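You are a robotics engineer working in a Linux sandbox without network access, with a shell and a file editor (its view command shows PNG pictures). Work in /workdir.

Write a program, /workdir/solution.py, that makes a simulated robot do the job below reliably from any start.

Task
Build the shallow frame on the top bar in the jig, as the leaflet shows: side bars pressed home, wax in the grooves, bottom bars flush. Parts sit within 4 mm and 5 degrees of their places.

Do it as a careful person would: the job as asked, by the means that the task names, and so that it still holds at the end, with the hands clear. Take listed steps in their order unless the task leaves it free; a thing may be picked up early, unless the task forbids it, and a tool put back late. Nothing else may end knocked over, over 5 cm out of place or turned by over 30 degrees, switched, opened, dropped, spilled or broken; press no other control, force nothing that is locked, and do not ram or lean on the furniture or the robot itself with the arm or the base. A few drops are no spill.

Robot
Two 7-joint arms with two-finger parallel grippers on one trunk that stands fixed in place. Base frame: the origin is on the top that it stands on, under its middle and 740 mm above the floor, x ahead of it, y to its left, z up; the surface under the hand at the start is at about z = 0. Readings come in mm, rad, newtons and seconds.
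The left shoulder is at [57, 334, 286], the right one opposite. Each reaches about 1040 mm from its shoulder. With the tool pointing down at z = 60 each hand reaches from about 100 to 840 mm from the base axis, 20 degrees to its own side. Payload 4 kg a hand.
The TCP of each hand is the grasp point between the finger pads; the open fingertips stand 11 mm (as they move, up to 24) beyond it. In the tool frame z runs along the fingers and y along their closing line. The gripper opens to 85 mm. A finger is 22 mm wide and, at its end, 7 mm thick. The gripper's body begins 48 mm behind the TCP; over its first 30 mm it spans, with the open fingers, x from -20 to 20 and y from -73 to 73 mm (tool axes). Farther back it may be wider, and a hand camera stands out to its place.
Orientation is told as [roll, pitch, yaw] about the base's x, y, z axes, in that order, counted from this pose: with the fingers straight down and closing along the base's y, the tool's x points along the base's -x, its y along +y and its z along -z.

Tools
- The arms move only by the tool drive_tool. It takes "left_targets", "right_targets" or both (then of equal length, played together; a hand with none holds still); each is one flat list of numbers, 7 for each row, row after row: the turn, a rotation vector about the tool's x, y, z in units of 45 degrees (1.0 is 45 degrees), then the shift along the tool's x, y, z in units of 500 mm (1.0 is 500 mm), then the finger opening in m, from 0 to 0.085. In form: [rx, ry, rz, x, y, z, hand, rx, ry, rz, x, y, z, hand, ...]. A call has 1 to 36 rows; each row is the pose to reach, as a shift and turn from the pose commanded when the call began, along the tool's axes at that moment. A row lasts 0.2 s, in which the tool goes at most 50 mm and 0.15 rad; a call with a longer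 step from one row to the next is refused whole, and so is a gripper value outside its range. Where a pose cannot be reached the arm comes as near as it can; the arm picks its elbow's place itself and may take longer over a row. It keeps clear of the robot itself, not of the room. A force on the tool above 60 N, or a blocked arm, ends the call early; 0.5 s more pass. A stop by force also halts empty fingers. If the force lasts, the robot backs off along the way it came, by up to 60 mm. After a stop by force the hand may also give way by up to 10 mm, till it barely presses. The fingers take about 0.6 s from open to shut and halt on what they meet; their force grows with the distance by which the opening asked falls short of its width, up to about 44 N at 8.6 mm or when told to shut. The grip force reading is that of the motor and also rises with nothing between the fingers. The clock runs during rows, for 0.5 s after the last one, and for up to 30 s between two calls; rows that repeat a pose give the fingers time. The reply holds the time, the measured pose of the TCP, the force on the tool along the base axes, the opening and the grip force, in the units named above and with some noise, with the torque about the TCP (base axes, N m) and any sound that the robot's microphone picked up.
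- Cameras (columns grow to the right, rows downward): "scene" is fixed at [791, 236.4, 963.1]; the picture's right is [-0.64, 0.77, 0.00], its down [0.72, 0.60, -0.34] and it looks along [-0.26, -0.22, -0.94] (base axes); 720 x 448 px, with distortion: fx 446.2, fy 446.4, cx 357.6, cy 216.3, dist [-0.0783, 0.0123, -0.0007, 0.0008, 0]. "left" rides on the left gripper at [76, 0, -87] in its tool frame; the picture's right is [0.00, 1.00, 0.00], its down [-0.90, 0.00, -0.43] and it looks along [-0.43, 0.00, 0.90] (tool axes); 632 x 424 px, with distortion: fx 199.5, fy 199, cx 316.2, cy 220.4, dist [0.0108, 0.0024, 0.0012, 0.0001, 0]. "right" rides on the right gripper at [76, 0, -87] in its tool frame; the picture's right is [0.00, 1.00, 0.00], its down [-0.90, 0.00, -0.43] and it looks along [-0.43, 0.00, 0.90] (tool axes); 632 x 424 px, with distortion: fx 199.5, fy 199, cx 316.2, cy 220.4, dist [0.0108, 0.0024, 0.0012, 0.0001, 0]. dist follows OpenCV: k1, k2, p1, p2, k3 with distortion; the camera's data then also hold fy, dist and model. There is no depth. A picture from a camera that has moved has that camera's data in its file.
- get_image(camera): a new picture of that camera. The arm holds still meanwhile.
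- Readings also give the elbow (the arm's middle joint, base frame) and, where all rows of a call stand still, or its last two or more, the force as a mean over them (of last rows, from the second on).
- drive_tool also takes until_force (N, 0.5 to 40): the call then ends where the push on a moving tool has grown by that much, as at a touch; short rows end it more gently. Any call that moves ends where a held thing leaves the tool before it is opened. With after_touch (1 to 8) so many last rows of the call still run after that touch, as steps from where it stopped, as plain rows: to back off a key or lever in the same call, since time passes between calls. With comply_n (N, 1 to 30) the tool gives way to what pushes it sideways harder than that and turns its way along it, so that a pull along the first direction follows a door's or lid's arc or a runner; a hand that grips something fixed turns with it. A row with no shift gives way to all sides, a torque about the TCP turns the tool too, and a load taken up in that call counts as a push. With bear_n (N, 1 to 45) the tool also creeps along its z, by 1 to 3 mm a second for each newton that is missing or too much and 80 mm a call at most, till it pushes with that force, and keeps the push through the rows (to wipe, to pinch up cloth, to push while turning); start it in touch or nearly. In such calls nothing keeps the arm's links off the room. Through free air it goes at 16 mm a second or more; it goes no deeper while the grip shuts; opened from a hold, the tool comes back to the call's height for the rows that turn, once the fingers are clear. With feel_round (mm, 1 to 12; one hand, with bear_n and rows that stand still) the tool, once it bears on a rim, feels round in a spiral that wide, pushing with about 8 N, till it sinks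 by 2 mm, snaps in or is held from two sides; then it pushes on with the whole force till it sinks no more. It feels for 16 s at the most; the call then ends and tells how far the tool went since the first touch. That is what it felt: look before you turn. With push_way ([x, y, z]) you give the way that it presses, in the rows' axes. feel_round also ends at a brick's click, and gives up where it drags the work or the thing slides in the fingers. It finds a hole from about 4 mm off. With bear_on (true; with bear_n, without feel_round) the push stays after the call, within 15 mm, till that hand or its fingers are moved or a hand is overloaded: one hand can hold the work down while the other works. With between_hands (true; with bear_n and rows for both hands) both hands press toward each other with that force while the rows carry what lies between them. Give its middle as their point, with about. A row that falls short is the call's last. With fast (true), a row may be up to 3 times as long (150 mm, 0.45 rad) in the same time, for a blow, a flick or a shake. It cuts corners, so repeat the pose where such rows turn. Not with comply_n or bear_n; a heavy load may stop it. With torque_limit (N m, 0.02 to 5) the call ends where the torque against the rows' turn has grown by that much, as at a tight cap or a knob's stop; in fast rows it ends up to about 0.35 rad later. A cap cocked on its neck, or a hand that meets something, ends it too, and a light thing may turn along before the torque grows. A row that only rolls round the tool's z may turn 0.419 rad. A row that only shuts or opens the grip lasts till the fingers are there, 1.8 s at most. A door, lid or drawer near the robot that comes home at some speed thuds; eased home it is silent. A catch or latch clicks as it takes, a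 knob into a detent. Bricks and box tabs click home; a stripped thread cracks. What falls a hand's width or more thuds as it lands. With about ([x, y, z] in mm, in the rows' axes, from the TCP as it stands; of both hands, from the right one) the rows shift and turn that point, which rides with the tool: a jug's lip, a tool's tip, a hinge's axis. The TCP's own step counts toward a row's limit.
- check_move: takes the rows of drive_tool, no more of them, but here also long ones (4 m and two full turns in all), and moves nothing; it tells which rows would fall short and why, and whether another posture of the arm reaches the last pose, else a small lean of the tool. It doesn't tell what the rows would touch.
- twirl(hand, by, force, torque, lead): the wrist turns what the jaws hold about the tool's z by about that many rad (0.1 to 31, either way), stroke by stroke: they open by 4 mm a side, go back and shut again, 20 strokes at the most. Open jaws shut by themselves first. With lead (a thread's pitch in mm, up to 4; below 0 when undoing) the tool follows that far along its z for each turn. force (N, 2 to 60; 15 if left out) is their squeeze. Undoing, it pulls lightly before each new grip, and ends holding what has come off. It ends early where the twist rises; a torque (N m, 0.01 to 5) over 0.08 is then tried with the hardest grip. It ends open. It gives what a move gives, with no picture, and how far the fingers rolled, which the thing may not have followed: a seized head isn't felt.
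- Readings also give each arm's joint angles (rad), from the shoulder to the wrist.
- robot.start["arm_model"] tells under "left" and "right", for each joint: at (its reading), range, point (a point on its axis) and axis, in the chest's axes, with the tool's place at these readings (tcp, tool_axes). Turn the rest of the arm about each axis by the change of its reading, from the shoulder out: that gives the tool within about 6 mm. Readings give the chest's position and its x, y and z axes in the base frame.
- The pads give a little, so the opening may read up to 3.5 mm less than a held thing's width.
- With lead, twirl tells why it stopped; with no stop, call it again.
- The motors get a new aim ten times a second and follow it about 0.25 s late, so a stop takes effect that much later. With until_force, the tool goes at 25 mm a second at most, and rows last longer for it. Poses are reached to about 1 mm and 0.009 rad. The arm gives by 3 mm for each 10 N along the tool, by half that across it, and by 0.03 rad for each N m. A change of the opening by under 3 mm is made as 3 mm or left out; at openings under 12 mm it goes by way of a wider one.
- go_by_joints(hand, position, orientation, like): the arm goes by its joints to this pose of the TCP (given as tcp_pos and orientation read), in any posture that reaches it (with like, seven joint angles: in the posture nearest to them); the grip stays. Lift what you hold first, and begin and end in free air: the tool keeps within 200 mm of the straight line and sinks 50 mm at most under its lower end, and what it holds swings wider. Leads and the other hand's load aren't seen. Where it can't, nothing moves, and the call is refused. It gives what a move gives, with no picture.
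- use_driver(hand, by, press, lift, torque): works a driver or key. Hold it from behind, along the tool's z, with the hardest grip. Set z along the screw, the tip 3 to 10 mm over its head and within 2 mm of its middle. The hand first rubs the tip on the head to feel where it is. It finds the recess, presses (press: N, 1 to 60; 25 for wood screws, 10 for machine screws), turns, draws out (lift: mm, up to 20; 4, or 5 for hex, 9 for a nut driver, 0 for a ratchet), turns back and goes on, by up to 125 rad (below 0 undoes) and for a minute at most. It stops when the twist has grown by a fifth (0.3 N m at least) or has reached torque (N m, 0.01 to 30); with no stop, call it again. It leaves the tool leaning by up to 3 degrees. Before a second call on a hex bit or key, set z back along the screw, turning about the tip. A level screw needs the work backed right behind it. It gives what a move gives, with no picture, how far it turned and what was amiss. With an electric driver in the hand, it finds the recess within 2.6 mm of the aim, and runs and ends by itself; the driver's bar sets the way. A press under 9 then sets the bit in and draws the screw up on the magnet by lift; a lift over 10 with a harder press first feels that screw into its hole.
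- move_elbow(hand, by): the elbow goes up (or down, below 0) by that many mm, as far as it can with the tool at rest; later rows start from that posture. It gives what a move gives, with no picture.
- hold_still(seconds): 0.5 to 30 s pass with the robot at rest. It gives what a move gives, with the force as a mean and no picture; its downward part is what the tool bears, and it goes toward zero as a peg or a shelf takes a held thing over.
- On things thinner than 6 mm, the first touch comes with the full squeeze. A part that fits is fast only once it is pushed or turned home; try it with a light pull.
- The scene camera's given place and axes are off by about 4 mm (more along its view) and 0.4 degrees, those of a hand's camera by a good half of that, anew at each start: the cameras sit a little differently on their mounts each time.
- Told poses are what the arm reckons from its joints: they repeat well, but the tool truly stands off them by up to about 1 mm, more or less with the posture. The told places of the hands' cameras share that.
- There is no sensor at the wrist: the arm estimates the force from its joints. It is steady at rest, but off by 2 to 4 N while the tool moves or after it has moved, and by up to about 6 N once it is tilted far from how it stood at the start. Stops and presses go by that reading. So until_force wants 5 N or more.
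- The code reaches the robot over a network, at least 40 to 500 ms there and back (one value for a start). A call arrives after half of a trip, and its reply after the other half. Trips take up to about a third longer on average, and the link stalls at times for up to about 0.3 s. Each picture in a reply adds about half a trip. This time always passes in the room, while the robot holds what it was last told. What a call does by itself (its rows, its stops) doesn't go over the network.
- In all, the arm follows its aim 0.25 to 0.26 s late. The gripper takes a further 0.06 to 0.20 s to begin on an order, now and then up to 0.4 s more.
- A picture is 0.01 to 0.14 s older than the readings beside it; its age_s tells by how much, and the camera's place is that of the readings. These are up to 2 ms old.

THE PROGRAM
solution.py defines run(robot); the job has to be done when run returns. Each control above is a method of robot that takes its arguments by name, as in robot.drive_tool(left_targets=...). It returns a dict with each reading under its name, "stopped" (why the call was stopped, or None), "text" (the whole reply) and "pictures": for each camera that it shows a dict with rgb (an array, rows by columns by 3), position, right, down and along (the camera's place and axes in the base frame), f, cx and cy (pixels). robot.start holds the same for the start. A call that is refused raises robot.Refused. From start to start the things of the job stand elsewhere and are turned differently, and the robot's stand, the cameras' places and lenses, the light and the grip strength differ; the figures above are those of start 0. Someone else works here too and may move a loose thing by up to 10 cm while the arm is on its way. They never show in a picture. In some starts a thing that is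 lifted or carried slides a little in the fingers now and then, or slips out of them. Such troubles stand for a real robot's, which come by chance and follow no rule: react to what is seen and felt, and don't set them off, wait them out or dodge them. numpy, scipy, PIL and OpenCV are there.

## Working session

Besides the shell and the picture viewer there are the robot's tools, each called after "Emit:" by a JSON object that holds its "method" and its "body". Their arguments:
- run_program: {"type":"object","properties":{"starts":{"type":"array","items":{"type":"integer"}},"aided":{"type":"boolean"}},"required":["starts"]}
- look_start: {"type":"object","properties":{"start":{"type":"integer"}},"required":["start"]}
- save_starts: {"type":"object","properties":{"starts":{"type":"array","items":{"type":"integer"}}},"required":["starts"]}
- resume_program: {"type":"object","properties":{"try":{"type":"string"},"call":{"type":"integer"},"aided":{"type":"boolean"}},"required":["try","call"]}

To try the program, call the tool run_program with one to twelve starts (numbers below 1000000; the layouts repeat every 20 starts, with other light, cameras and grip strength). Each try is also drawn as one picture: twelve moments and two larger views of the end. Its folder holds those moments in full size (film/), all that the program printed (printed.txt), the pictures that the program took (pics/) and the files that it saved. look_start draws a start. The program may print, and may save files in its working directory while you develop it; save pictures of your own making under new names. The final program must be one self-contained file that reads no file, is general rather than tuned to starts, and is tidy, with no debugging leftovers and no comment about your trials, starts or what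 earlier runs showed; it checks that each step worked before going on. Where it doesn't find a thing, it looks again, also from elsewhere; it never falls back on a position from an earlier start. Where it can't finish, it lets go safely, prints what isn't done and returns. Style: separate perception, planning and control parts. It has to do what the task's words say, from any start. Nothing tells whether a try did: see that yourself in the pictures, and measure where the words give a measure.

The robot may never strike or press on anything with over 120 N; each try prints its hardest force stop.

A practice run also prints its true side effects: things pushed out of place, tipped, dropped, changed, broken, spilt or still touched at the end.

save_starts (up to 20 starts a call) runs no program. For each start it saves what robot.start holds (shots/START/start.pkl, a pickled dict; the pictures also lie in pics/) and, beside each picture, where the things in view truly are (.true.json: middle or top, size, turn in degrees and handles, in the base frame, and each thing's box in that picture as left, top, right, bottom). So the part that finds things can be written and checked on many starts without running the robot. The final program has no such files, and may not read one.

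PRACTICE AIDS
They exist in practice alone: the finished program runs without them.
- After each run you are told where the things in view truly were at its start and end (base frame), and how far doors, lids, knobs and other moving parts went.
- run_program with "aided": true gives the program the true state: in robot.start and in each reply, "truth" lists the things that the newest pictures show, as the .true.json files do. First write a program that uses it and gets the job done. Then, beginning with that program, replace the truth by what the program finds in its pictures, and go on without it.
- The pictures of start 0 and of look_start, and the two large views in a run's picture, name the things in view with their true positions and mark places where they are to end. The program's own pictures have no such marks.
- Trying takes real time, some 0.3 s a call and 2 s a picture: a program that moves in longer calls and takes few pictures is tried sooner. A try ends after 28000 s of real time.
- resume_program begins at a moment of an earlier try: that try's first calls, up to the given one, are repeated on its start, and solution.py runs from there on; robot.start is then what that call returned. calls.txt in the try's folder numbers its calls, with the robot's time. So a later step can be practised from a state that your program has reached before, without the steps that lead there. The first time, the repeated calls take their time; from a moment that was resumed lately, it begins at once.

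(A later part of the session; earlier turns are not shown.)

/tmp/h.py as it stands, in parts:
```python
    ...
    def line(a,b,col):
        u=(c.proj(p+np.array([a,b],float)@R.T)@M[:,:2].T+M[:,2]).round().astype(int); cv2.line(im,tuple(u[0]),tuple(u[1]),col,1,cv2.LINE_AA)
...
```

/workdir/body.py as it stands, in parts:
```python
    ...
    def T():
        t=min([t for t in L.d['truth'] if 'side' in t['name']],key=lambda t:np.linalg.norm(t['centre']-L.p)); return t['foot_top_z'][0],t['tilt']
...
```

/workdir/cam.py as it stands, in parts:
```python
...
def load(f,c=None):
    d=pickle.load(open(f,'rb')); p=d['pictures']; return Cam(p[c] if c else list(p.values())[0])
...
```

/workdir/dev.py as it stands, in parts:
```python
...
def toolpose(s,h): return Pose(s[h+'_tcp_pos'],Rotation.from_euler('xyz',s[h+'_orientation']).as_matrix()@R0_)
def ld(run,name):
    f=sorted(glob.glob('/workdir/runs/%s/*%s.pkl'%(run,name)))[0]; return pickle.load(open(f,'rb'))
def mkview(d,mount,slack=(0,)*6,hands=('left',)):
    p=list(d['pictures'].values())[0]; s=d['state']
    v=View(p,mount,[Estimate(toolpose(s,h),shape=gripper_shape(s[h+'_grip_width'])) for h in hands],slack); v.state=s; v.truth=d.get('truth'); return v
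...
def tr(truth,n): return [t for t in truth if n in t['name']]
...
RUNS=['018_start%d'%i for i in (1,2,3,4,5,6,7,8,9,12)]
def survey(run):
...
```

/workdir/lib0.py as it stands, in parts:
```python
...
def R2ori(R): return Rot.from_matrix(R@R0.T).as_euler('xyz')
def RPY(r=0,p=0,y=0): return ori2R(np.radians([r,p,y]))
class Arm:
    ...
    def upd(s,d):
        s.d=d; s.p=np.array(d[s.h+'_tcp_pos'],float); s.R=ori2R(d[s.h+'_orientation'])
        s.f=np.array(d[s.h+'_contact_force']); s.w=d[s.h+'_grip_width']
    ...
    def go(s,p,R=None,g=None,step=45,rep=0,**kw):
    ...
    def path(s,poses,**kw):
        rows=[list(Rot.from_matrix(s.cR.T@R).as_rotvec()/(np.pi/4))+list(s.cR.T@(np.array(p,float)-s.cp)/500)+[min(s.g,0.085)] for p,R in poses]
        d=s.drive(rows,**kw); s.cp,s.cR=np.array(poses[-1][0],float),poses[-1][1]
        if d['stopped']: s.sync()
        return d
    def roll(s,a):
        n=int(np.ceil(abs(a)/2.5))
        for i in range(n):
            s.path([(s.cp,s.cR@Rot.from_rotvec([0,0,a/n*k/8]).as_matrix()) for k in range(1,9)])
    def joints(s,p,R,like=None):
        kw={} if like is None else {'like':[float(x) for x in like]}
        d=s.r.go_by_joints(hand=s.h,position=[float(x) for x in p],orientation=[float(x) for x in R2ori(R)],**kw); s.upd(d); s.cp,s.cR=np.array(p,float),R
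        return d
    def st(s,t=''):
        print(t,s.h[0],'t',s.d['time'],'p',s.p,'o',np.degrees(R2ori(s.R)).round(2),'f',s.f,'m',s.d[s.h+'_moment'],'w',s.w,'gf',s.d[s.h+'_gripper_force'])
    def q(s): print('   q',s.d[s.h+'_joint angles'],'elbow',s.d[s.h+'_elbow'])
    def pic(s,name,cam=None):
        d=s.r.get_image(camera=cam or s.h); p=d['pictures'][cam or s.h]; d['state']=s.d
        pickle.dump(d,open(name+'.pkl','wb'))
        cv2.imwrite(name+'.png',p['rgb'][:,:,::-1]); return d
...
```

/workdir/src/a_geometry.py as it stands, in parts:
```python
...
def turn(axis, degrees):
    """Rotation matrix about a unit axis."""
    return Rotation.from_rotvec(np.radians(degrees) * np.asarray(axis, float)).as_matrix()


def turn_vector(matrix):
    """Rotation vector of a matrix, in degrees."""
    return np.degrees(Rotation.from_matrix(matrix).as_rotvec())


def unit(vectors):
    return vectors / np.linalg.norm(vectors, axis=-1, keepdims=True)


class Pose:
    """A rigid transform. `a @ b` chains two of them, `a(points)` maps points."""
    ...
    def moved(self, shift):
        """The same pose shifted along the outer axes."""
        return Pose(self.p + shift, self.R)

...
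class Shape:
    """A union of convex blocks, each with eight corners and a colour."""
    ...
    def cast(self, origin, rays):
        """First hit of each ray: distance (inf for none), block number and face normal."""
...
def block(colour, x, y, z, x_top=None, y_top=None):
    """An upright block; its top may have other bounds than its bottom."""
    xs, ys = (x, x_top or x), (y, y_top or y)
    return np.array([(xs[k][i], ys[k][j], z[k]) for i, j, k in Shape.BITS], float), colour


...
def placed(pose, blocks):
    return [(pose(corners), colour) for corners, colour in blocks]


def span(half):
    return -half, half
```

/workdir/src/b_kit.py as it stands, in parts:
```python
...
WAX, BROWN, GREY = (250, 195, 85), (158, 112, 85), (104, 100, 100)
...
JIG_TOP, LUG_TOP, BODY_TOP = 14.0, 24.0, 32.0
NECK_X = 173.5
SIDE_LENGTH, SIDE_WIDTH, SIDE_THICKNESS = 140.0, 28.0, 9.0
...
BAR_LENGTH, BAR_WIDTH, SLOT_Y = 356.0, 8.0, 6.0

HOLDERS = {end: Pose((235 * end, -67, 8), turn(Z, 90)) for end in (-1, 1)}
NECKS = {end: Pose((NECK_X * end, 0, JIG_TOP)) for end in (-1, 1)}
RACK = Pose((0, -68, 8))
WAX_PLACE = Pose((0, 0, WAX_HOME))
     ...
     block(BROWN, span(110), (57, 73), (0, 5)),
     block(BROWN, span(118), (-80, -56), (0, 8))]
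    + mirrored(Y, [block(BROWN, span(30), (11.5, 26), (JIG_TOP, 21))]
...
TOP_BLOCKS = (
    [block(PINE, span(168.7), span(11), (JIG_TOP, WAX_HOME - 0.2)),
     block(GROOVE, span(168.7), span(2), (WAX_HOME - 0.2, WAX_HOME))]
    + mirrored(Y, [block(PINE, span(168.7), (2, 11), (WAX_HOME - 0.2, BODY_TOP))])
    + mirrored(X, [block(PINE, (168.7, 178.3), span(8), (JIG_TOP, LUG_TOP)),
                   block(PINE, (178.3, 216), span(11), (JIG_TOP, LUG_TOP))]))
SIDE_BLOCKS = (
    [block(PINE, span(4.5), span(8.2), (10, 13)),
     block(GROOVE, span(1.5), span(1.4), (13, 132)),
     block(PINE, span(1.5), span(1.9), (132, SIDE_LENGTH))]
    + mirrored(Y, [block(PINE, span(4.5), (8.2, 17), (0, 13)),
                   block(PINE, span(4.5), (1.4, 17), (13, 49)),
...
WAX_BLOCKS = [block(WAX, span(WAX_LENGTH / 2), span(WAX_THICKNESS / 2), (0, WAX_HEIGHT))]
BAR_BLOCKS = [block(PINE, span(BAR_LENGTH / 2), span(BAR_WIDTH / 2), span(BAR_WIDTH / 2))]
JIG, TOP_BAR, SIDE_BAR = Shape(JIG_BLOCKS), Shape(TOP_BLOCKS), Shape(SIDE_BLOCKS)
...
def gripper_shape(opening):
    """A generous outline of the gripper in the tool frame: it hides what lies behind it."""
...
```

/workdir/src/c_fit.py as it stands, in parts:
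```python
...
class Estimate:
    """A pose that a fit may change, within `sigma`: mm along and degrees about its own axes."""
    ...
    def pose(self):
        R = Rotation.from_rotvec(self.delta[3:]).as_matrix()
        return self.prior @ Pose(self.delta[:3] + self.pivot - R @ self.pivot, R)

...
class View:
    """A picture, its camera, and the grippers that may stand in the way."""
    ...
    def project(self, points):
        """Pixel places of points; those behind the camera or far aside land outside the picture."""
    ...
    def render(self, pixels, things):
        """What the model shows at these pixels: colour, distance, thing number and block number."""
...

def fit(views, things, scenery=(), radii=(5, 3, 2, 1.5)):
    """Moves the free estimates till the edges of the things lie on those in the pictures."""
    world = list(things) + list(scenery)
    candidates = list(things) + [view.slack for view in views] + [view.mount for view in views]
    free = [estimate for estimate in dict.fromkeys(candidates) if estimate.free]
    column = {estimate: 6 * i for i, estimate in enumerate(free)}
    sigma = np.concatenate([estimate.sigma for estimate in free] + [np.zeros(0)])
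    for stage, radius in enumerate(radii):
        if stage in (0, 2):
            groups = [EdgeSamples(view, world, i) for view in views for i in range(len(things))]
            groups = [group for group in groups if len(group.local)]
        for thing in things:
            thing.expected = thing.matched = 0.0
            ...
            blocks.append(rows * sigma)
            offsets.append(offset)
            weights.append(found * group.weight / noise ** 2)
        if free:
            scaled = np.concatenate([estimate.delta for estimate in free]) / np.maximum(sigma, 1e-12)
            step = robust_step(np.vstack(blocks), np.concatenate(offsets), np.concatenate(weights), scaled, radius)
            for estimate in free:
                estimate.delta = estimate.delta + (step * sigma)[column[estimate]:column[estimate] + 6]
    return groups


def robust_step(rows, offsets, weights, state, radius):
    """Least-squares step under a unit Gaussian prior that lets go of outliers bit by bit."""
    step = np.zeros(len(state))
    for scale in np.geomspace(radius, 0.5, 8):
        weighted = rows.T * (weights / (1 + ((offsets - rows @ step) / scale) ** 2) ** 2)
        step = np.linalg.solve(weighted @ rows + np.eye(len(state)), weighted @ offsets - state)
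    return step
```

View /workdir/v/a.png

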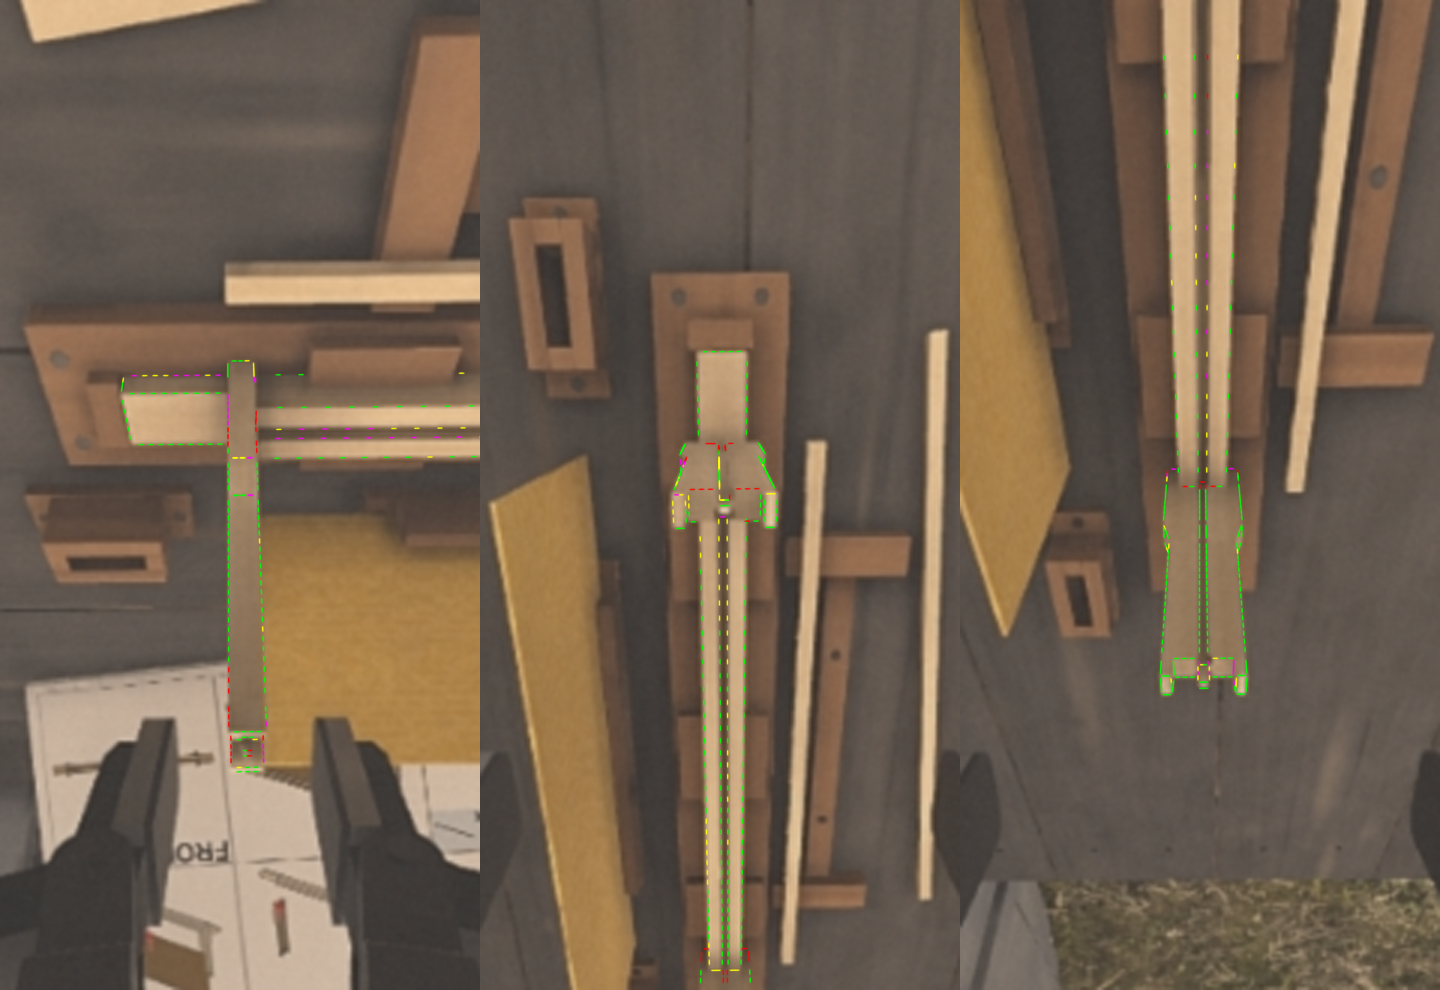

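```bash
cd /workdir && python - <<'E'
s=open('src/c_fit.py').read()
s=s.replace('''def fit(views, things, scenery=(), radii=(5, 3, 2, 1.5)):
    """Moves the free estimates till the edges of the things lie on those in the pictures."""
    world = list(things) + list(scenery)
    candidates = list(things) + [view.slack for view in views] + [view.mount for view in views]
''','''def fit(views, things, scenery=(), radii=(5, 3, 2, 1.5), cameras=True):
    """Moves the free estimates till the edges of the things lie on those in the pictures."""
    world = list(things) + list(scenery)
    candidates = list(things)
    if cameras:
        candidates += [view.slack for view in views] + [view.mount for view in views]
''')
s=s.replace("    return groups\n\n\ndef robust_step","\n\ndef robust_step")
s+='''

def best_fit(views, guesses, scenery):
    """Fits each guess at a thing's pose, and gives the one that the pictures bear out best."""
    for guess in guesses:
        fit(views, [guess], scenery, radii=(4, 2), cameras=False)
    best = max(guesses, key=lambda guess: guess.support)
    fit(views, [best], scenery, radii=(3, 2, 1.5), cameras=False)
    return best
'''
open('src/c_fit.py','w').write(s)
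E
cat > t3.py <<'E'
from dev import *
def held(views,tool,guess,shape,top,scen,drops=(0,3.5,7,10.5,14),turns=(0,-2,2)):
    fit(views,[top],scen+[Estimate(guess,shape=shape)])
    gs=[]
    for d in drops:
        for a in (turns if d else (0,)):
            P=(tool@Pose(R=turn(Y,a))@tool.inv@guess).moved(-d*Z)
            gs.append(Estimate(P,(2,2,3,1.5,1.5,1),shape,P.inv(tool.p)))
    b=best_fit(views,gs,scen+[top]); return b,np.array([g.support for g in gs])
E={'far':[],'near':[]}
for run in RUNS:
    S=survey(run)
    for tag,g,i,e in (('far','grip1',0,1),('near','grip2',1,-1)):
        for h in ('h60','h24'):
            try: v=mkview(ld(run,tag+'_'+h),S.mount,(.3,.3,.3,.02,.02,.02))
            except: continue
            T0=toolpose(ld(run,g)['state'],'left'); T=toolpose(v.state,'left')
            guess=T@T0.inv@S.sides[i].pose
            top=Estimate(S.top.pose,(1,1,0,0,0,.1),TOP_BAR)
            t0=time.time(); b,sup=held([v],T,guess,SIDE_BAR,top,[S.jig,S.wax]+S.bars+([S.sides[1]] if i==0 else [])); dt=time.time()-t0
            t=min(tr(v.truth,'side'),key=lambda t:np.linalg.norm(np.array(t['centre'])-T.p)); tb=tr(v.truth,'top bar')[0]
            err=(b.pose([0,0,70])-top.pose([0,0,23]))-(np.array(t['centre'])-tb['centre']); E[tag].append(err)
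            print(run[4:],tag,h,'%.1fs'%dt,'sup %.2f/%.2f top %.2f'%(b.support,np.sort(sup)[-4],top.support),'err',err,'foot-guess',b.pose.p-guess.p,'tilt',turn_vector(b.pose.R@turn(Z,0 if b.pose.R[0,0]>0 else 180)),t['tilt'])
for k in E: print(k,np.mean(E[k],0),np.std(E[k],0))
E
python t3.py
```

```text
start1 far h60 0.3s sup 0.65/0.65 top 0.70 err [-1.15  0.25 -0.18] foot-guess [ -0.31   0.49 -11.06] tilt [-0.17 -1.52  0.12] 1
start1 far h24 0.3s sup 0.61/0.57 top 0.56 err [ 0.16  0.12 -0.02] foot-guess [  2.15   0.61 -10.17] tilt [-0.16 -2.14  0.09] 1
start1 near h60 0.2s sup 0.65/0.52 top 0.78 err [ 0.56 -0.21  0.33] foot-guess [ 1.74 -5.08 -0.53] tilt [-3.45 -0.26  0.84] 3
start1 near h24 0.2s sup 0.72/0.47 top 0.69 err [0.72 3.1  2.09] foot-guess [2.49 0.79 1.41] tilt [-1.2  -0.25  0.95] 3
start2 far h60 0.3s sup 0.81/0.59 top 0.82 err [-0.9   0.29  0.49] foot-guess [-0.08  0.58  0.5 ] tilt [-0.04 -0.93 -0.06] 0
start2 far h24 0.3s sup 0.73/0.56 top 0.55 err [-1.42  0.5   0.31] foot-guess [1.01 0.23 0.34] tilt [-0.04 -1.39 -0.13] 0
start2 near h60 0.2s sup 0.84/0.70 top 0.84 err [0.24 0.67 3.32] foot-guess [ 0.8  -6.49 -1.88] tilt [-5.36 -0.04  0.46] 6
start2 near h24 0.2s sup 0.71/0.57 top 0.75 err [ 0.39  0.27 -0.67] foot-guess [ 0.53 -7.64 -5.52] tilt [-5.78  0.05  0.35] 6
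start3 far h60 0.3s sup 0.78/0.55 top 0.81 err [-0.62  0.25  0.57] foot-guess [-1.87  0.71 -0.23] tilt [-0.16 -0.49  0.51] 0
start3 far h24 0.3s sup 0.73/0.50 top 0.66 err [-0.81  0.35  0.45] foot-guess [-0.57 -0.04  0.27] tilt [-0.18 -1.33  0.3 ] 0
start4 far h60 0.3s sup 0.77/0.51 top 0.85 err [-0.64 -0.05 -0.38] foot-guess [-1.07 -0.03 -0.08] tilt [ 0.19 -0.18 -0.87] 0
start4 far h24 0.3s sup 0.73/0.50 top 0.69 err [-0.18  0.35  0.11] foot-guess [-0.    0.22  0.02] tilt [ 0.12 -0.82 -0.32] 0
start4 near h60 0.2s sup 0.68/0.53 top 0.85 err [0.57 0.17 0.19] foot-guess [1.37 0.63 0.29] tilt [-0.14 -0.1   0.69] 0
start4 near h24 0.2s sup 0.56/0.48 top 0.70 err [-0.4   0.54  1.28] foot-guess [ 0.79 -2.37  0.99] tilt [-3.18  0.29  0.48] 0
start5 far h60 0.3s sup 0.73/0.61 top 0.86 err [-0.53  0.83  0.07] foot-guess [ 0.35 -1.11 -2.21] tilt [-0.38 -3.37  0.54] 3
start5 far h24 0.3s sup 0.73/0.66 top 0.73 err [-2.59  0.11 -0.69] foot-guess [ 0.51 -0.89 -1.35] tilt [-0.37 -3.61  0.27] 3
start5 near h60 0.2s sup 0.71/0.56 top 0.80 err [ 1.24 -0.7   1.16] foot-guess [ 0.96 -1.77  0.8 ] tilt [-1.98  0.29  0.38] 0
start5 near h24 0.2s sup 0.69/0.62 top 0.76 err [0.09 0.86 0.43] foot-guess [ 0.61  4.65 -1.82] tilt [2.11 0.48 0.05] 1
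start6 far h60 0.3s sup 0.73/0.69 top 0.68 err [-0.85 -0.07 -0.  ] foot-guess [ -0.35  -0.51 -10.77] tilt [-0.27 -1.78 -0.01] 1
start6 far h24 0.3s sup 0.65/0.59 top 0.58 err [-0.23  0.25  0.61] foot-guess [  0.96  -0.67 -13.93] tilt [-0.25 -2.22  0.05] 1
start6 near h60 0.2s sup 0.71/0.55 top 0.82 err [1.16 0.26 0.3 ] foot-guess [ 1.23  0.52 -0.  ] tilt [-0.79  0.2   0.36] 0
start6 near h24 0.2s sup 0.87/0.53 top 0.68 err [0.84 1.14 1.57] foot-guess [ 0.64 -2.46  1.14] tilt [-4.1   0.42  0.43] 0
start7 far h60 0.3s sup 0.62/0.57 top 0.77 err [-0.44  0.63 -0.17] foot-guess [-0.39  0.24 -6.04] tilt [-0.1  -1.95 -0.06] 2
start7 far h24 0.3s sup 0.60/0.55 top 0.77 err [-0.33 -0.05 -0.6 ] foot-guess [ 0.28 -0.24 -6.23] tilt [-0.15 -2.58 -0.02] 2
start8 far h60 0.3s sup 0.65/0.65 top 0.90 err [-1.24 -1.09  0.21] foot-guess [ 1.62  0.2  -1.45] tilt [ 0.16 -2.02  0.52] 2
start8 far h24 0.3s sup 0.67/0.65 top 0.68 err [ 0.01 -0.72  0.39] foot-guess [ 2.29  0.05 -1.56] tilt [-0.04 -2.24  0.17] 1
start8 near h60 0.2s sup 0.79/0.58 top 0.79 err [-0.38 -1.23 -0.11] foot-guess [0.16 1.44 0.1 ] tilt [ 0.87 -0.23  0.23] 0
start8 near h24 0.2s sup 0.72/0.52 top 0.75 err [-0.16 -1.05 -0.01] foot-guess [-0.25 -0.03  0.2 ] tilt [-0.74 -0.14 -0.04] 0
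start9 far h60 0.3s sup 0.75/0.66 top 0.77 err [-0.49 -0.72 -0.15] foot-guess [-1.56  0.28 -0.23] tilt [-0.17 -1.2   0.18] 0
start9 far h24 0.3s sup 0.74/0.54 top 0.61 err [-1.42 -0.08  0.82] foot-guess [-0.05  0.7   0.95] tilt [-0.05 -1.65 -0.06] 0
start9 near h60 0.2s sup 0.62/0.57 top 0.83 err [0.28 0.8  0.86] foot-guess [-0.36  1.07 -1.14] tilt [-0.18 -0.27  0.8 ] 0
start9 near h24 0.2s sup 0.62/0.51 top 0.77 err [1.15 0.06 1.2 ] foot-guess [-0.06 -0.28 -0.69] tilt [-0.85 -0.26  0.75] 0
start12 far h60 0.3s sup 0.79/0.53 top 0.74 err [-0.95  0.25  0.13] foot-guess [-0.12  1.24  0.13] tilt [ 0.07 -0.6   0.23] 0
start12 far h24 0.3s sup 0.72/0.49 top 0.59 err [-0.19 -0.01 -0.09] foot-guess [ 0.54  0.44 -0.48] tilt [ 0.02 -0.87 -0.22] 0
start12 near h60 0.3s sup 0.83/0.64 top 0.87 err [ 0.4  -0.04  0.38] foot-guess [ 1.06 -2.99 -4.98] tilt [-1.77 -0.11  0.2 ] 2
start12 near h24 0.3s sup 0.64/0.63 top 0.77 err [-0.49  0.64 -0.5 ] foot-guess [ 1.46 -2.71 -5.27] tilt [-1.69 -0.14  0.26] 2
far [-0.74  0.07  0.09] [0.61 0.45 0.39]
near [0.39 0.33 0.74] [0.54 0.97 0.98]
```

```bash
cd /workdir && cat > body.py <<'E'
def run(robot):
    L=Arm(robot,'left'); R=Arm(robot,'right')
    d=robot.move_elbow(hand='right',by=80); R.upd(d); R.q()
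    R.go([R.p[0],R.p[1],360],RPY(),g=0.0); R.go([455,-225,340]); R.q(); R.st()
    L.go([L.p[0],L.p[1],380],RPY()); L.q()
    L.joints([400,100,380],RPY(0,-15,0),[-0.15,0.45,-1.33,1.5,0.7-np.pi,-1.46,1.95-np.pi]); L.q(); L.st()
    def e(t): print(t,(L.p-L.cp).round(1),np.degrees(Rot.from_matrix(L.R@L.cR.T).as_rotvec()).round(2))
    e('j'); L.go([480,32,260],RPY()); e('go'); L.go(L.cp); e('zero'); L.go(L.cp,rep=3); e('zero3')
    p0=L.cp.copy()
    for i in range(8): L.go(L.cp+[0.3,0,0]); print(' x',(L.cp-p0).round(1),(L.p-p0).round(1))
    p0=L.cp.copy()
    for i in range(6):
        L.go(p0+[0,0,20]); L.go(p0+[0.25*i,0.25*i,0]); print(' up/down',(L.cp-p0).round(2),(L.p-p0).round(1))
    for i in range(8): L.go(L.cp,RPY(0,0,0.15*(i+1))); print(' yaw',round(0.15*(i+1),2),np.degrees(R2ori(L.R)).round(2))
    for i in range(5): L.go(p0+[0,0,20],RPY(0,0,5)); L.go(p0,RPY(0,0.15*i,0.15*i)); print(' yaw2',round(0.15*i,2),np.degrees(R2ori(L.R)).round(2),(L.p-p0).round(1))
    R.pic('obs')
E
cat lib0.py body.py > solution.py
```

```text
(no output)
```

Emit:
{"method": "run_program", "body": {"starts": [12], "aided": true}}

```text
start 12: the program ran to its end; ended at 56 s after 47 calls; force stops 0; side effects: none; picture: runs/021_start12/film.png
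truly, at the start (base frame, mm): wax foundation sheet middle [480.0, -37.0, 70.0], turned 180.0 degrees; frame bottom bar middle [452.0, 164.0, 4.0], turned 171.0 degrees; frame bottom bar middle [480.0, 77.0, 18.0], turned 180.0 degrees; frame side bar middle [715.0, -35.0, 78.0], turned -90.0 degrees; frame side bar middle [245.0, -35.0, 78.0], turned -90.0 degrees; leaflet middle [418.0, -263.0, 133.0], turned 159.0 degrees; frame top bar middle [480.0, 32.0, 23.0], turned 180.0 degrees
truly, at the end (base frame, mm): wax foundation sheet middle [480.0, -37.0, 70.0], turned 180.0 degrees; frame bottom bar middle [452.0, 164.0, 4.0], turned 171.0 degrees; frame bottom bar middle [480.0, 77.0, 18.0], turned 180.0 degrees; frame side bar middle [715.0, -35.0, 78.0], turned -90.0 degrees; frame side bar middle [245.0, -35.0, 78.0], turned -90.0 degrees; frame top bar middle [480.0, 32.0, 23.0], turned 180.0 degrees; leaflet middle [418.0, -263.0, 133.0], turned 159.0 degrees
   q [0.131, 0.312, -0.443, 1.531, 0.133, 1.328, 2.548] elbow [186.0, -319.0, 687.2]
   q [-0.051, 0.262, -0.408, 1.471, 0.103, 1.431, 2.78] elbow [166.0, -341.1, 692.9]
 r t 4.3 p [ 454.8 -225.   339.6] o [0.   0.11 0.  ] f [ 0.  -0.2 -0.4] m [0.05, 0.05, 0.18] w 0.0 gf 27.0
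   q [2.403, -0.744, 1.358, 1.388, 0.759, 1.847, 2.278] elbow [274.0, 511.1, 600.0]
   q [-0.321, 0.337, -1.421, 1.546, -2.573, -1.429, -1.122] elbow [183.0, 382.0, 685.0]
 l t 16.6 p [400.  100.1 379.6] o [  0.11 -15.01   0.11] f [ 2.7 -2.2  1.3] m [0.38, 0.24, 0.16] w 85.3 gf 0.1
j [ 0.   0.1 -0.4] [ 0.11 -0.01  0.14]
go [-0.5  0.6  1.2] [-0.   -0.29 -0.06]
zero [-0.4  0.7  0. ] [ 0.06 -0.17 -0.06]
zero3 [-0.3 -0.5 -0.2] [-0.   -0.17 -0.06]
 x [0.3 0.  0. ] [-0.3 -0.5 -0.2]
 x [0.6 0.  0. ] [ 0.7 -0.2  0. ]
 x [0.9 0.  0. ] [ 0.7 -0.2  0.1]
 x [1.2 0.  0. ] [ 0.7 -0.2  0.1]
 x [1.5 0.  0. ] [ 1.8  0.1 -0.2]
 x [1.8 0.  0. ] [ 1.7  0.1 -0.2]
 x [2.1 0.  0. ] [ 1.7  0.1 -0.2]
 x [2.4 0.  0. ] [ 1.7  0.1 -0.2]
 up/down [0. 0. 0.] [ 0.2 -0.1 -0.3]
 up/down [0.25 0.25 0.  ] [-0.1  0.5 -0.9]
 up/down [0.5 0.5 0. ] [0.3 0.5 0.3]
 up/down [0.75 0.75 0.  ] [ 0.3  0.5 -0.2]
 up/down [1. 1. 0.] [ 1.3  1.5 -0.6]
 up/down [1.25 1.25 0.  ] [ 1.   0.8 -0.5]
 yaw 0.15 [-0.   -0.17 -0.06]
 yaw 0.3 [ 0.   -0.17  0.4 ]
 yaw 0.45 [ 0.   -0.17  0.4 ]
 yaw 0.6 [ 0.   -0.17  0.4 ]
 yaw 0.75 [ 0.   -0.17  0.4 ]
 yaw 0.9 [-0.   -0.17  0.92]
 yaw 1.05 [-0.   -0.17  0.92]
 yaw 1.2 [-0.   -0.17  0.92]
 yaw2 0.0 [-0.11  0.29 -0.  ] [-0.1 -0.2  0.1]
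 yaw2 0.15 [-0.11 -0.11  0.29] [-0.6 -0.3 -0.1]
 yaw2 0.3 [0.   0.29 0.23] [0.7 0.  0.2]
 yaw2 0.45 [0.11 0.63 0.4 ] [-0.3  0.4 -0.1]
 yaw2 0.6 [-0.17  0.57  0.52] [-0.3 -0.8  0.4]
```

```bash
cd /workdir && cat > body.py <<'E'
def run(robot):
    L=Arm(robot,'left'); rng=np.random.default_rng(0)
    L.go([L.p[0],L.p[1],380],RPY())
    L.joints([400,100,380],RPY(0,-15,0),[-0.15,0.45,-1.33,1.5,0.7-np.pi,-1.46,1.95-np.pi])
    p0=np.array([580,32,260.]); L.go(p0,RPY())
    def e(): return np.r_[L.p-L.cp,np.degrees(Rot.from_matrix(L.R@L.cR.T).as_rotvec())]
    for a,b in ((1.7,0.8),(4,2),(12,4)):
        E=[]
        for i in range(10):
            p=p0+rng.uniform(-1,1,3); o=rng.uniform(-.5,.5,3)
            L.path([(p+a,RPY(*(o+b))),(p,RPY(*o))]); e1=e(); L.upd(robot.hold_still(seconds=0.5)); E.append(np.r_[e1,e()])
        print(a,b,'mean',np.mean(E,0).round(2),'\n   std',np.std(E,0).round(2))
    for ax in range(3):
        out=[]
        for dz in (2.3,2.6,3.5,5.2,7.7,11.4):
            q=L.p.copy(); L.go(L.cp+np.eye(3)[ax]*dz,rep=2); out.append((L.p-q).round(1).tolist())
        print(out)
    out=[]
    for da in (1.2,1.3,1.8,2.2,2.7,3.3):
        q=R2ori(L.R); L.go(L.cp,RPY(0,0,da)@RPY().T@L.cR,rep=2); out.append(np.degrees(R2ori(L.R)-q).round(2).tolist())
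    print(out)
E
cat lib0.py body.py > solution.py
```

```text
(no output)
```

Emit:
{"method": "run_program", "body": {"starts": [3], "aided": true}}

```text
start 3: the program ran to its end; ended at 115 s after 87 calls; force stops 0; side effects: none; picture: runs/022_start3/film.png
truly, at the start (base frame, mm): wax foundation sheet middle [580.0, -37.0, 70.0], turned 180.0 degrees; frame bottom bar middle [556.0, 165.0, 12.0], turned 165.0 degrees; frame bottom bar middle [580.0, 77.0, 18.0], turned 180.0 degrees; frame side bar middle [815.0, -35.0, 78.0], turned -90.0 degrees; frame side bar middle [345.0, -35.0, 78.0], turned -90.0 degrees; leaflet middle [611.0, -259.0, 133.0], turned -172.0 degrees; frame top bar middle [580.0, 32.0, 23.0], turned 180.0 degrees
truly, at the end (base frame, mm): wax foundation sheet middle [580.0, -37.0, 70.0], turned 180.0 degrees; frame bottom bar middle [556.0, 165.0, 12.0], turned 165.0 degrees; frame bottom bar middle [580.0, 77.0, 18.0], turned 180.0 degrees; frame side bar middle [815.0, -35.0, 78.0], turned -90.0 degrees; frame side bar middle [345.0, -35.0, 78.0], turned -90.0 degrees; frame top bar middle [580.0, 32.0, 23.0], turned 180.0 degrees; leaflet middle [611.0, -259.0, 133.0], turned -172.0 degrees
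1.7 0.8 mean [-0.16 -0.08  0.09  0.   -0.05  0.01 -0.1  -0.04 -0.01  0.01 -0.    0.  ] 
   std [0.32 0.28 0.28 0.11 0.15 0.13 0.24 0.18 0.21 0.12 0.15 0.11]
4 2 mean [-0.11 -0.09 -0.44  0.09 -0.07 -0.02 -0.08 -0.01 -0.71  0.06 -0.01  0.01] 
   std [0.38 0.16 0.45 0.15 0.13 0.14 0.33 0.16 0.47 0.15 0.15 0.12]
12 4 mean [-0.02  0.22 -0.13  0.13 -0.06  0.08 -0.01  0.02 -0.38  0.05  0.04  0.  ] 
   std [0.44 0.43 0.35 0.13 0.1  0.17 0.2  0.12 0.24 0.12 0.1  0.16]
[[2.4, 0.2, -0.2], [2.0, 0.2, 0.0], [3.7, -0.6, 0.5], [5.1, 0.3, -0.7], [7.3, 0.2, 0.0], [12.2, -0.2, 0.2]]
[[-0.3, 2.4, 0.1], [0.8, 2.7, 0.0], [0.0, 2.9, 0.5], [-0.3, 5.5, -0.3], [-0.5, 7.8, 0.5], [0.2, 11.3, -0.7]]
[[0.2, 0.0, 2.3], [-0.1, 0.3, 3.2], [0.1, 0.0, 3.3], [-1.1, -0.2, 5.3], [0.5, 0.2, 7.1], [0.1, 0.3, 11.5]]
[[0.06, 0.06, 1.03], [-0.06, -0.0, 1.32], [-0.06, -0.06, 1.83], [-0.0, 0.06, 2.35], [0.0, -0.0, 2.69], [0.11, 0.0, 3.09]]
```

```bash
cd /workdir && python - <<'E'
s=open('src/b_kit.py').read()
s=s.replace("HOLDERS = {end: Pose((235 * end, -67, 8), turn(Z, 90)) for end in (-1, 1)}","NEAR, FAR = -1, 1\nHOLDERS = {end: Pose((235 * end, -67, 8), turn(Z, 90 * end)) for end in (NEAR, FAR)}")
s=s.replace("NECKS = {end: Pose((NECK_X * end, 0, JIG_TOP)) for end in (-1, 1)}","NECKS = {end: Pose((NECK_X * end, 0, JIG_TOP)) for end in (NEAR, FAR)}")
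s=s.replace("RACK = Pose((0, -68, 8))","RACK = Pose((0, -67, 8))")
s=s.replace("NECK_X = 173.5","TOP_LENGTH, TOP_WIDTH, NECK_X = 432.0, 22.0, 173.5")
s=s.replace("block(BROWN, span(118), (-80, -56), (0, 8))","block(BROWN, span(118), (-79, -55), (0, 8))")
open('src/b_kit.py','w').write(s)
E
cat > src/d_find.py <<'E'


# ======================================================================
# Perception: finding long pale strips of wood on the table
# ======================================================================

MAP_STEP = 2.0
MAP_X, MAP_Y = np.arange(50, 1000, MAP_STEP), np.arange(-350, 450, MAP_STEP)
RIDGE_CAP = 0.3


def overhead_map(view, height, known=()):
    """Log brightness of a level plane as if seen from above; NaN where known things hide it."""
    coarse = np.stack(np.meshgrid(*(np.arange(2.5, size, 6) for size in view.size)), -1)
    hidden = (view.render(coarse, known)[2] >= 0).astype(np.uint8)
    hidden = cv2.resize(hidden, None, fx=6, fy=6, interpolation=cv2.INTER_NEAREST)
    brightness = np.log(view.rgb[..., 1:].mean(2, dtype=np.float32) + 5)
    rows, columns = np.minimum(hidden.shape, brightness.shape)
    brightness[:rows, :columns][hidden[:rows, :columns] > 0] = np.nan
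    points = np.stack(np.meshgrid(MAP_X, MAP_Y, [height]), -1)[:, :, 0]
    return cv2.remap(brightness, view.project(points).astype(np.float32), None, cv2.INTER_LINEAR,
                     borderMode=cv2.BORDER_CONSTANT, borderValue=np.nan)


def find_strips(overhead, length, width, yaws, count):
    """The level poses, best first, at which a strip of this size is paler than both its flanks."""
    size = overhead.shape[::-1]
    core, flank = max(int(width / MAP_STEP) - 2, 1) | 1, int(width / 2 / MAP_STEP) + 4
    found = []
    for yaw in yaws:
        warp = cv2.getRotationMatrix2D((size[0] / 2, size[1] / 2), yaw, 1)
        turned = cv2.warpAffine(overhead, warp, size, borderValue=np.nan)
        middle = cv2.filter2D(turned, -1, np.full((core, 1), 1 / core))
        ridge = middle - np.fmax(np.roll(turned, flank, 0), np.roll(turned, -flank, 0))
        ridge = np.nan_to_num(np.clip(ridge / RIDGE_CAP, -0.3, 1), nan=0.3)
        score = cv2.blur(ridge, (int(length / MAP_STEP), 3), borderType=cv2.BORDER_CONSTANT)
        for _ in range(count):
            row, column = np.unravel_index(score.argmax(), score.shape)
            at = cv2.invertAffineTransform(warp) @ (column, row, 1) * MAP_STEP + (MAP_X[0], MAP_Y[0])
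            found.append((score[row, column], Pose((*at, 0), turn(Z, yaw))))
            score[max(row - flank, 0):row + flank] = 0
    strips = []
    for score, pose in sorted(found, key=lambda entry: -entry[0]):
        if score > 0.5 and all(abs(other.inv(pose.p)[1]) > width + 4 for other in strips):
            strips.append(pose)
    return strips[:count]


def resting_pose(pose, supports):
    """How a bottom bar that lies along this pose's x comes to rest on the table and the supports."""
    along = np.linspace(-BAR_LENGTH / 2, BAR_LENGTH / 2, 90)
    level = Pose(pose.p * (1, 1, 0), turn(Z, np.degrees(np.arctan2(pose.R[1, 0], pose.R[0, 0]))))
    sky = level.p + 1e6 * Z
    floor = np.zeros(len(along))
    for thing, aside in itertools.product(supports, (-2.5, 2.5)):
        rays = unit(level(along[:, None] * X + aside * Y) - sky)
        floor = np.maximum(floor, 1e6 - thing.shape.cast(thing.pose.inv(sky), rays @ thing.pose.R)[0])
    half = len(along) // 2
    slope = (floor[half:] - floor[:half, None]) / (along[half:] - along[:half, None])
    middle = floor[half:] - slope * along[half:]
    best = np.unravel_index(middle.argmax(), middle.shape)
    return level @ Pose((0, 0, middle[best] + BAR_WIDTH / 2), turn(Y, -np.degrees(np.arctan(slope[best]))))


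# ======================================================================
# Perception: what is known of the things on the table
# ======================================================================

SURE = 0.45


class Part:
    """A part of the frame and where it was last seen."""

    def __init__(self, name, blocks, pose):
        self.name, self.blocks, self.shape, self.pose = name, blocks, Shape(blocks), pose

    def estimate(self, sigma=(0,) * 6):
        return Estimate(self.pose, sigma, self.shape)


class Scene:
    """The jig, the frame as far as it is built, and the loose parts, kept up to date from views."""

    def __init__(self, kit):
        self.kit = self.frame = kit
        self.built = list(TOP_BLOCKS)
        self.side_bars = {end: Part("side bar", SIDE_BLOCKS, kit @ HOLDERS[end]) for end in HOLDERS}
        self.wax = Part("wax sheet", WAX_BLOCKS, kit @ RACK)
        self.loose = [self.wax, *self.side_bars.values()]

    @classmethod
    def find(cls, view):
        """The scene whose top bar, side bars and wax show in the view, or None."""
        scenes = []
        for kit in find_strips(overhead_map(view, BODY_TOP - 2), TOP_LENGTH, TOP_WIDTH, np.arange(-45, 46, 1.5), 3):
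            whole = Shape(TOP_BLOCKS + placed(RACK, WAX_BLOCKS)
                          + placed(HOLDERS[NEAR], SIDE_BLOCKS) + placed(HOLDERS[FAR], SIDE_BLOCKS))
            guesses = [Estimate(kit @ Pose(shift * X), (5, 5, 3, 0.4, 0.4, 1), whole) for shift in (0, -8, 8)]
            best = best_fit([view], guesses, [Estimate(kit, shape=JIG)])
            level = Pose(best.pose.p * (1, 1, 0), turn(Z, turn_vector(best.pose.R)[2]))
            scenes.append((best.support, level))
        support, kit = max(scenes, key=lambda entry: entry[0], default=(0, None))
        return cls(kit) if support > SURE else None

    def survey(self, views):
        """Fits the kit and the cameras' mounts together; tells whether all the parts are there."""
        top = Estimate(self.kit, (5, 5, 0, 0, 0, 1), TOP_BAR)
        parts = [part.estimate((5, 5, 0, 1.5, 0.7, 1)) for part in self.loose]
        fit(views, [top] + parts, [Estimate(self.kit, shape=JIG)], radii=(6, 4, 3, 2, 1.5))
        self.kit = self.frame = top.pose
        for part, estimate in zip(self.loose, parts):
            part.pose = estimate.pose
        return min(estimate.support for estimate in [top] + parts) > SURE

    def scenery(self, without=None, frame=True):
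        """Everything that is known, as fixed estimates."""
        things = [Estimate(self.kit, shape=JIG)] + [part.estimate() for part in self.loose if part is not without]
        return things + [Estimate(self.frame, shape=Shape(self.built))] * frame

    def locate_frame(self, views):
        """Updates the frame, which has play in the jig and rocks once it has side bars."""
        rock = 1.0 if len(self.built) > len(TOP_BLOCKS) else 0.0
        frame = Estimate(self.kit, (0.8, 0.8, 0.2, rock, 0.05, 0.1), Shape(self.built), JIG_TOP * Z)
        fit(views, [frame], self.scenery(frame=False), radii=(4, 3, 2, 1.5))
        self.frame = frame.pose
        return frame.support > SURE

    def locate(self, views, part, guesses, sigma, pivot=(0, 0, 0)):
        """Updates a part from the best of several guesses at its pose; tells whether it was seen."""
        estimates = [Estimate(guess, sigma, part.shape, pivot) for guess in guesses]
        best = best_fit(views, estimates, self.scenery(without=part))
        if best.support > SURE:
            part.pose = best.pose
        return best.support > SURE

    def locate_held(self, views, part, tool):
        """Updates a part in the fingers, where it may have slid down and turned about the closing line."""
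        slides = [(0, 0)] + list(itertools.product((0, 3.5, 7, 10.5, 14), (-2.2, 2.2))) + [(4, 0), (8, 0), (12, 0)]
        guesses = [(tool @ Pose(R=turn(Y, angle)) @ tool.inv @ part.pose).moved(-drop * Z) for drop, angle in slides]
        return self.locate(views, part, guesses, (2, 2, 3, 1.5, 1.5, 1), part.pose.inv(tool.p))

    def find_bottom_bars(self, views):
        """Looks for the bottom bars that lie about, afresh, and gives them as parts."""
        self.loose = [part for part in self.loose if part.blocks is not BAR_BLOCKS]
        supports, bars = self.scenery(), []
        for view in views:
            overhead = overhead_map(view, JIG_TOP, self.scenery()[1:])
            for strip in find_strips(overhead, BAR_LENGTH, BAR_WIDTH, np.arange(-60, 61, 1.0), 3):
                bar = Part("bottom bar", BAR_BLOCKS, strip)
                if self.locate_lying(views, bar, supports, (0, -8, 8)) and not any(
                        np.linalg.norm(bar.pose.p - other.pose.p) < BAR_WIDTH / 2 for other in bars):
                    bars.append(bar)
                    self.loose.append(bar)
        return bars

    def locate_lying(self, views, bar, supports, shifts=(0,)):
        """Updates a bottom bar that lies on the table or on the supports."""
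        rough = [resting_pose(bar.pose @ Pose(shift * X), supports) for shift in shifts]
        return (self.locate(views, bar, rough, (4, 4, 3, 0, 1, 1))
                and self.locate(views, bar, [resting_pose(bar.pose, supports)], (2, 2, 0.3, 0, 0.1, 0.5)))

    def error(self, part, place, points):
        """How far these points of a part are from where they belong, along the frame's axes."""
        return (self.frame.inv @ part.pose)(points) - place(points)

    def join(self, part, place):
        """From now on the part counts as a piece of the frame."""
        self.loose.remove(part)
        self.built += placed(place, part.blocks)
E
cat > t4.py <<'E'
from dev import *
for n in range(20):
    st=pickle.load(open('shots/%d/start.pkl'%n,'rb')); T=json.load(open(glob.glob('shots/%d/**/*scene*.true.json'%n,recursive=True)[0])) if 0 else None
    g=[Estimate(toolpose(st,h),shape=gripper_shape(85)) for h in ('left','right')]
    out=[]
    for c in ('scene','left','right'):
        t=time.time(); s=Scene.find(View(st['pictures'][c],Estimate(Pose()),g)); out.append('None' if s is None else str(np.r_[s.kit.p[:2],turn_vector(s.kit.R)[2]].round(1)))
    print(n,*out,'%.1fs'%(time.time()-t))
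for run in RUNS:
    mount=Estimate(Pose(),(2,2,2,.3,.3,.3))
    vs=[mkview(ld(run,n),mount,(.3,.3,.3,.02,.02,.02)) for n in ('over','vfar','vmid','vnear','pre1')]
    s=Scene.find(vs[0]); k=s.kit.p.copy(); ok=s.survey(vs); t=time.time()
    m=Estimate(mount.pose); bars=s.find_bottom_bars([mkview(ld(run,n),m) for n in ('over','vmid')])
    print(run[4:],k[:2],s.kit.p[:2],ok,'%.1fs'%(time.time()-t),*[np.r_[b.pose.p,turn_vector(b.pose.R)[1:]].round(1) for b in bars],[(t['centre'],t['yaw'],t['tilt']) for t in tr(vs[0].truth,'bottom')])
E
python t4.py
```

```text
0 [584.   33.4  -0. ] [579.4  29.9  -0.5] [579.8  31.8  -0.6] 0.6s
1 [576.4  36.   -0.1] [580.   27.2  -0.5] [583.3  29.3   0.1] 0.4s
2 [583.6  33.1   0.1] [578.6  30.1  -0. ] [577.2  32.2   0. ] 0.5s
3 [578.7  39.8   0.1] [574.6  32.1  -0.2] None 0.5s
4 None [581.7  36.3   0.3] [579.3  30.8  -0.1] 0.6s
5 [579.6  39.7   0. ] [582.6  32.   -0.1] [577.8  31.5  -0.1] 0.6s
6 [578.5  40.   -0.5] [580.1  32.4  -0.2] [581.8  28.5  -0.3] 0.6s
7 [589.7  40.4  -0.1] [581.8  33.5  -0.1] [577.5  28.5  -0. ] 0.5s
8 [580.2  28.7   0.2] [576.7  32.9  -0.1] None 0.6s
9 [580.1  28.1   0. ] [578.   32.9   0.2] None 0.6s
10 [572.1  35.3  -0.6] [580.5  30.6  -0.5] [582.6  27.6  -0. ] 0.6s
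11 [580.1  29.5  -0.2] [579.   31.9   0.1] [578.5  29.7   0.1] 0.6s
12 [475.6  28.7  -0.2] [423.2  33.   -0.2] [484.1  32.5  -0.2] 0.6s
13 [582.9  49.6   0.2] [580.8  32.7  -0.3] [581.4  31.7  -0. ] 0.9s
14 [484.1  37.    0.2] [491.8  32.6   0.1] [479.2  34.5   0.2] 0.7s
15 [581.9  34.7  -0.1] [577.3  31.8  -0.1] None 0.6s
16 [580.9  29.1   0.1] [576.9  31.2  -0.1] [581.3  31.7  -0. ] 0.6s
17 [576.4  31.5   0.6] [576.5  31.2  -0.4] [582.5  29.5  -0.2] 0.6s
18 [525.   27.   -0.1] [530.6  30.1  -0. ] None 0.6s
19 [569.8  39.2  -0.2] [579.3  32.4  -0.2] None 0.6s
start1 [580.49  27.95] [579.64  31.26] True 1.7s [665.8 127.3  16.5  -4.   -4.1] [579.1  76.2  17.9  -0.1   0. ] [([667.0, 128.0, 16.0], 176.0, 4), ([580.0, 77.0, 18.0], 180.0, 0)]
start2 [579.58  29.77] [580.28  32.62] True 1.2s [582.   68.9  18.1  -0.   -0.6] [534.  153.6  13.9   3.1  15.6] [([534.0, 153.0, 14.0], -164.0, 11), ([582.0, 68.0, 18.0], 179.0, 0)]
start3 [574.85  32.77] [579.48  31.84] True 1.5s [554.7 164.3  11.9  -2.5 -14.9] [579.   76.7  17.8  -0.   -0. ] [([556.0, 165.0, 12.0], 165.0, 3), ([580.0, 77.0, 18.0], 180.0, 0)]
start4 [581.3   31.85] [580.07  32.14] True 1.5s [579.2  77.1  17.8   0.   -0.1] [533.  152.4   4.2  -0.    6.9] [([533.0, 152.0, 4.0], -173.0, 90), ([580.0, 77.0, 18.0], 180.0, 0)]
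start5 [583.68  29.38] [580.31  31.71] True 1.5s [579.4  76.5  17.8   0.    0. ] [562.8 164.2   3.8   0.   -2.8] [([563.0, 165.0, 4.0], 177.0, 0), ([580.0, 77.0, 18.0], 180.0, 0)]
start6 [579.57  28.08] [580.45  31.78] True 1.3s [580.4  76.7  18.2   0.1   0. ] [655.8 146.    4.1   0.1  -7.1] [([656.0, 146.0, 4.0], 173.0, 90), ([580.0, 77.0, 18.0], 180.0, 0)]
start7 [581.84  29.78] [579.6   32.03] True 1.4s [575.3  84.   17.8  -0.    1.4] [609.9 140.5   4.1   0.   -3.2] [([611.0, 141.0, 4.0], 177.0, 0), ([576.0, 84.0, 18.0], -179.0, 0)]
start8 [575.65  28.46] [575.51  29.06] True 1.7s [575.5  74.3  18.2  -0.1  -0.2] [577.  147.6   4.6  -0.1   2.9] [([582.0, 150.0, 4.0], -177.0, 0), ([580.0, 77.0, 18.0], 180.0, 0)]
start9 [576.95  29.79] [578.93  32.17] True 1.7s [578.8  76.9  18.1  -0.   -0.1] [604.7 155.1  11.9   2.4  11.5] [([606.0, 155.0, 12.0], -168.0, 3), ([580.0, 77.0, 18.0], 180.0, 0)]
start12 [478.42  30.24] [480.47  32.42] True 2.1s [480.1  77.3  18.    0.   -0.1] [452.3 164.2   4.3  -0.   -9.5] [([452.0, 164.0, 4.0], 171.0, 0), ([480.0, 77.0, 18.0], 180.0, 0)]
```

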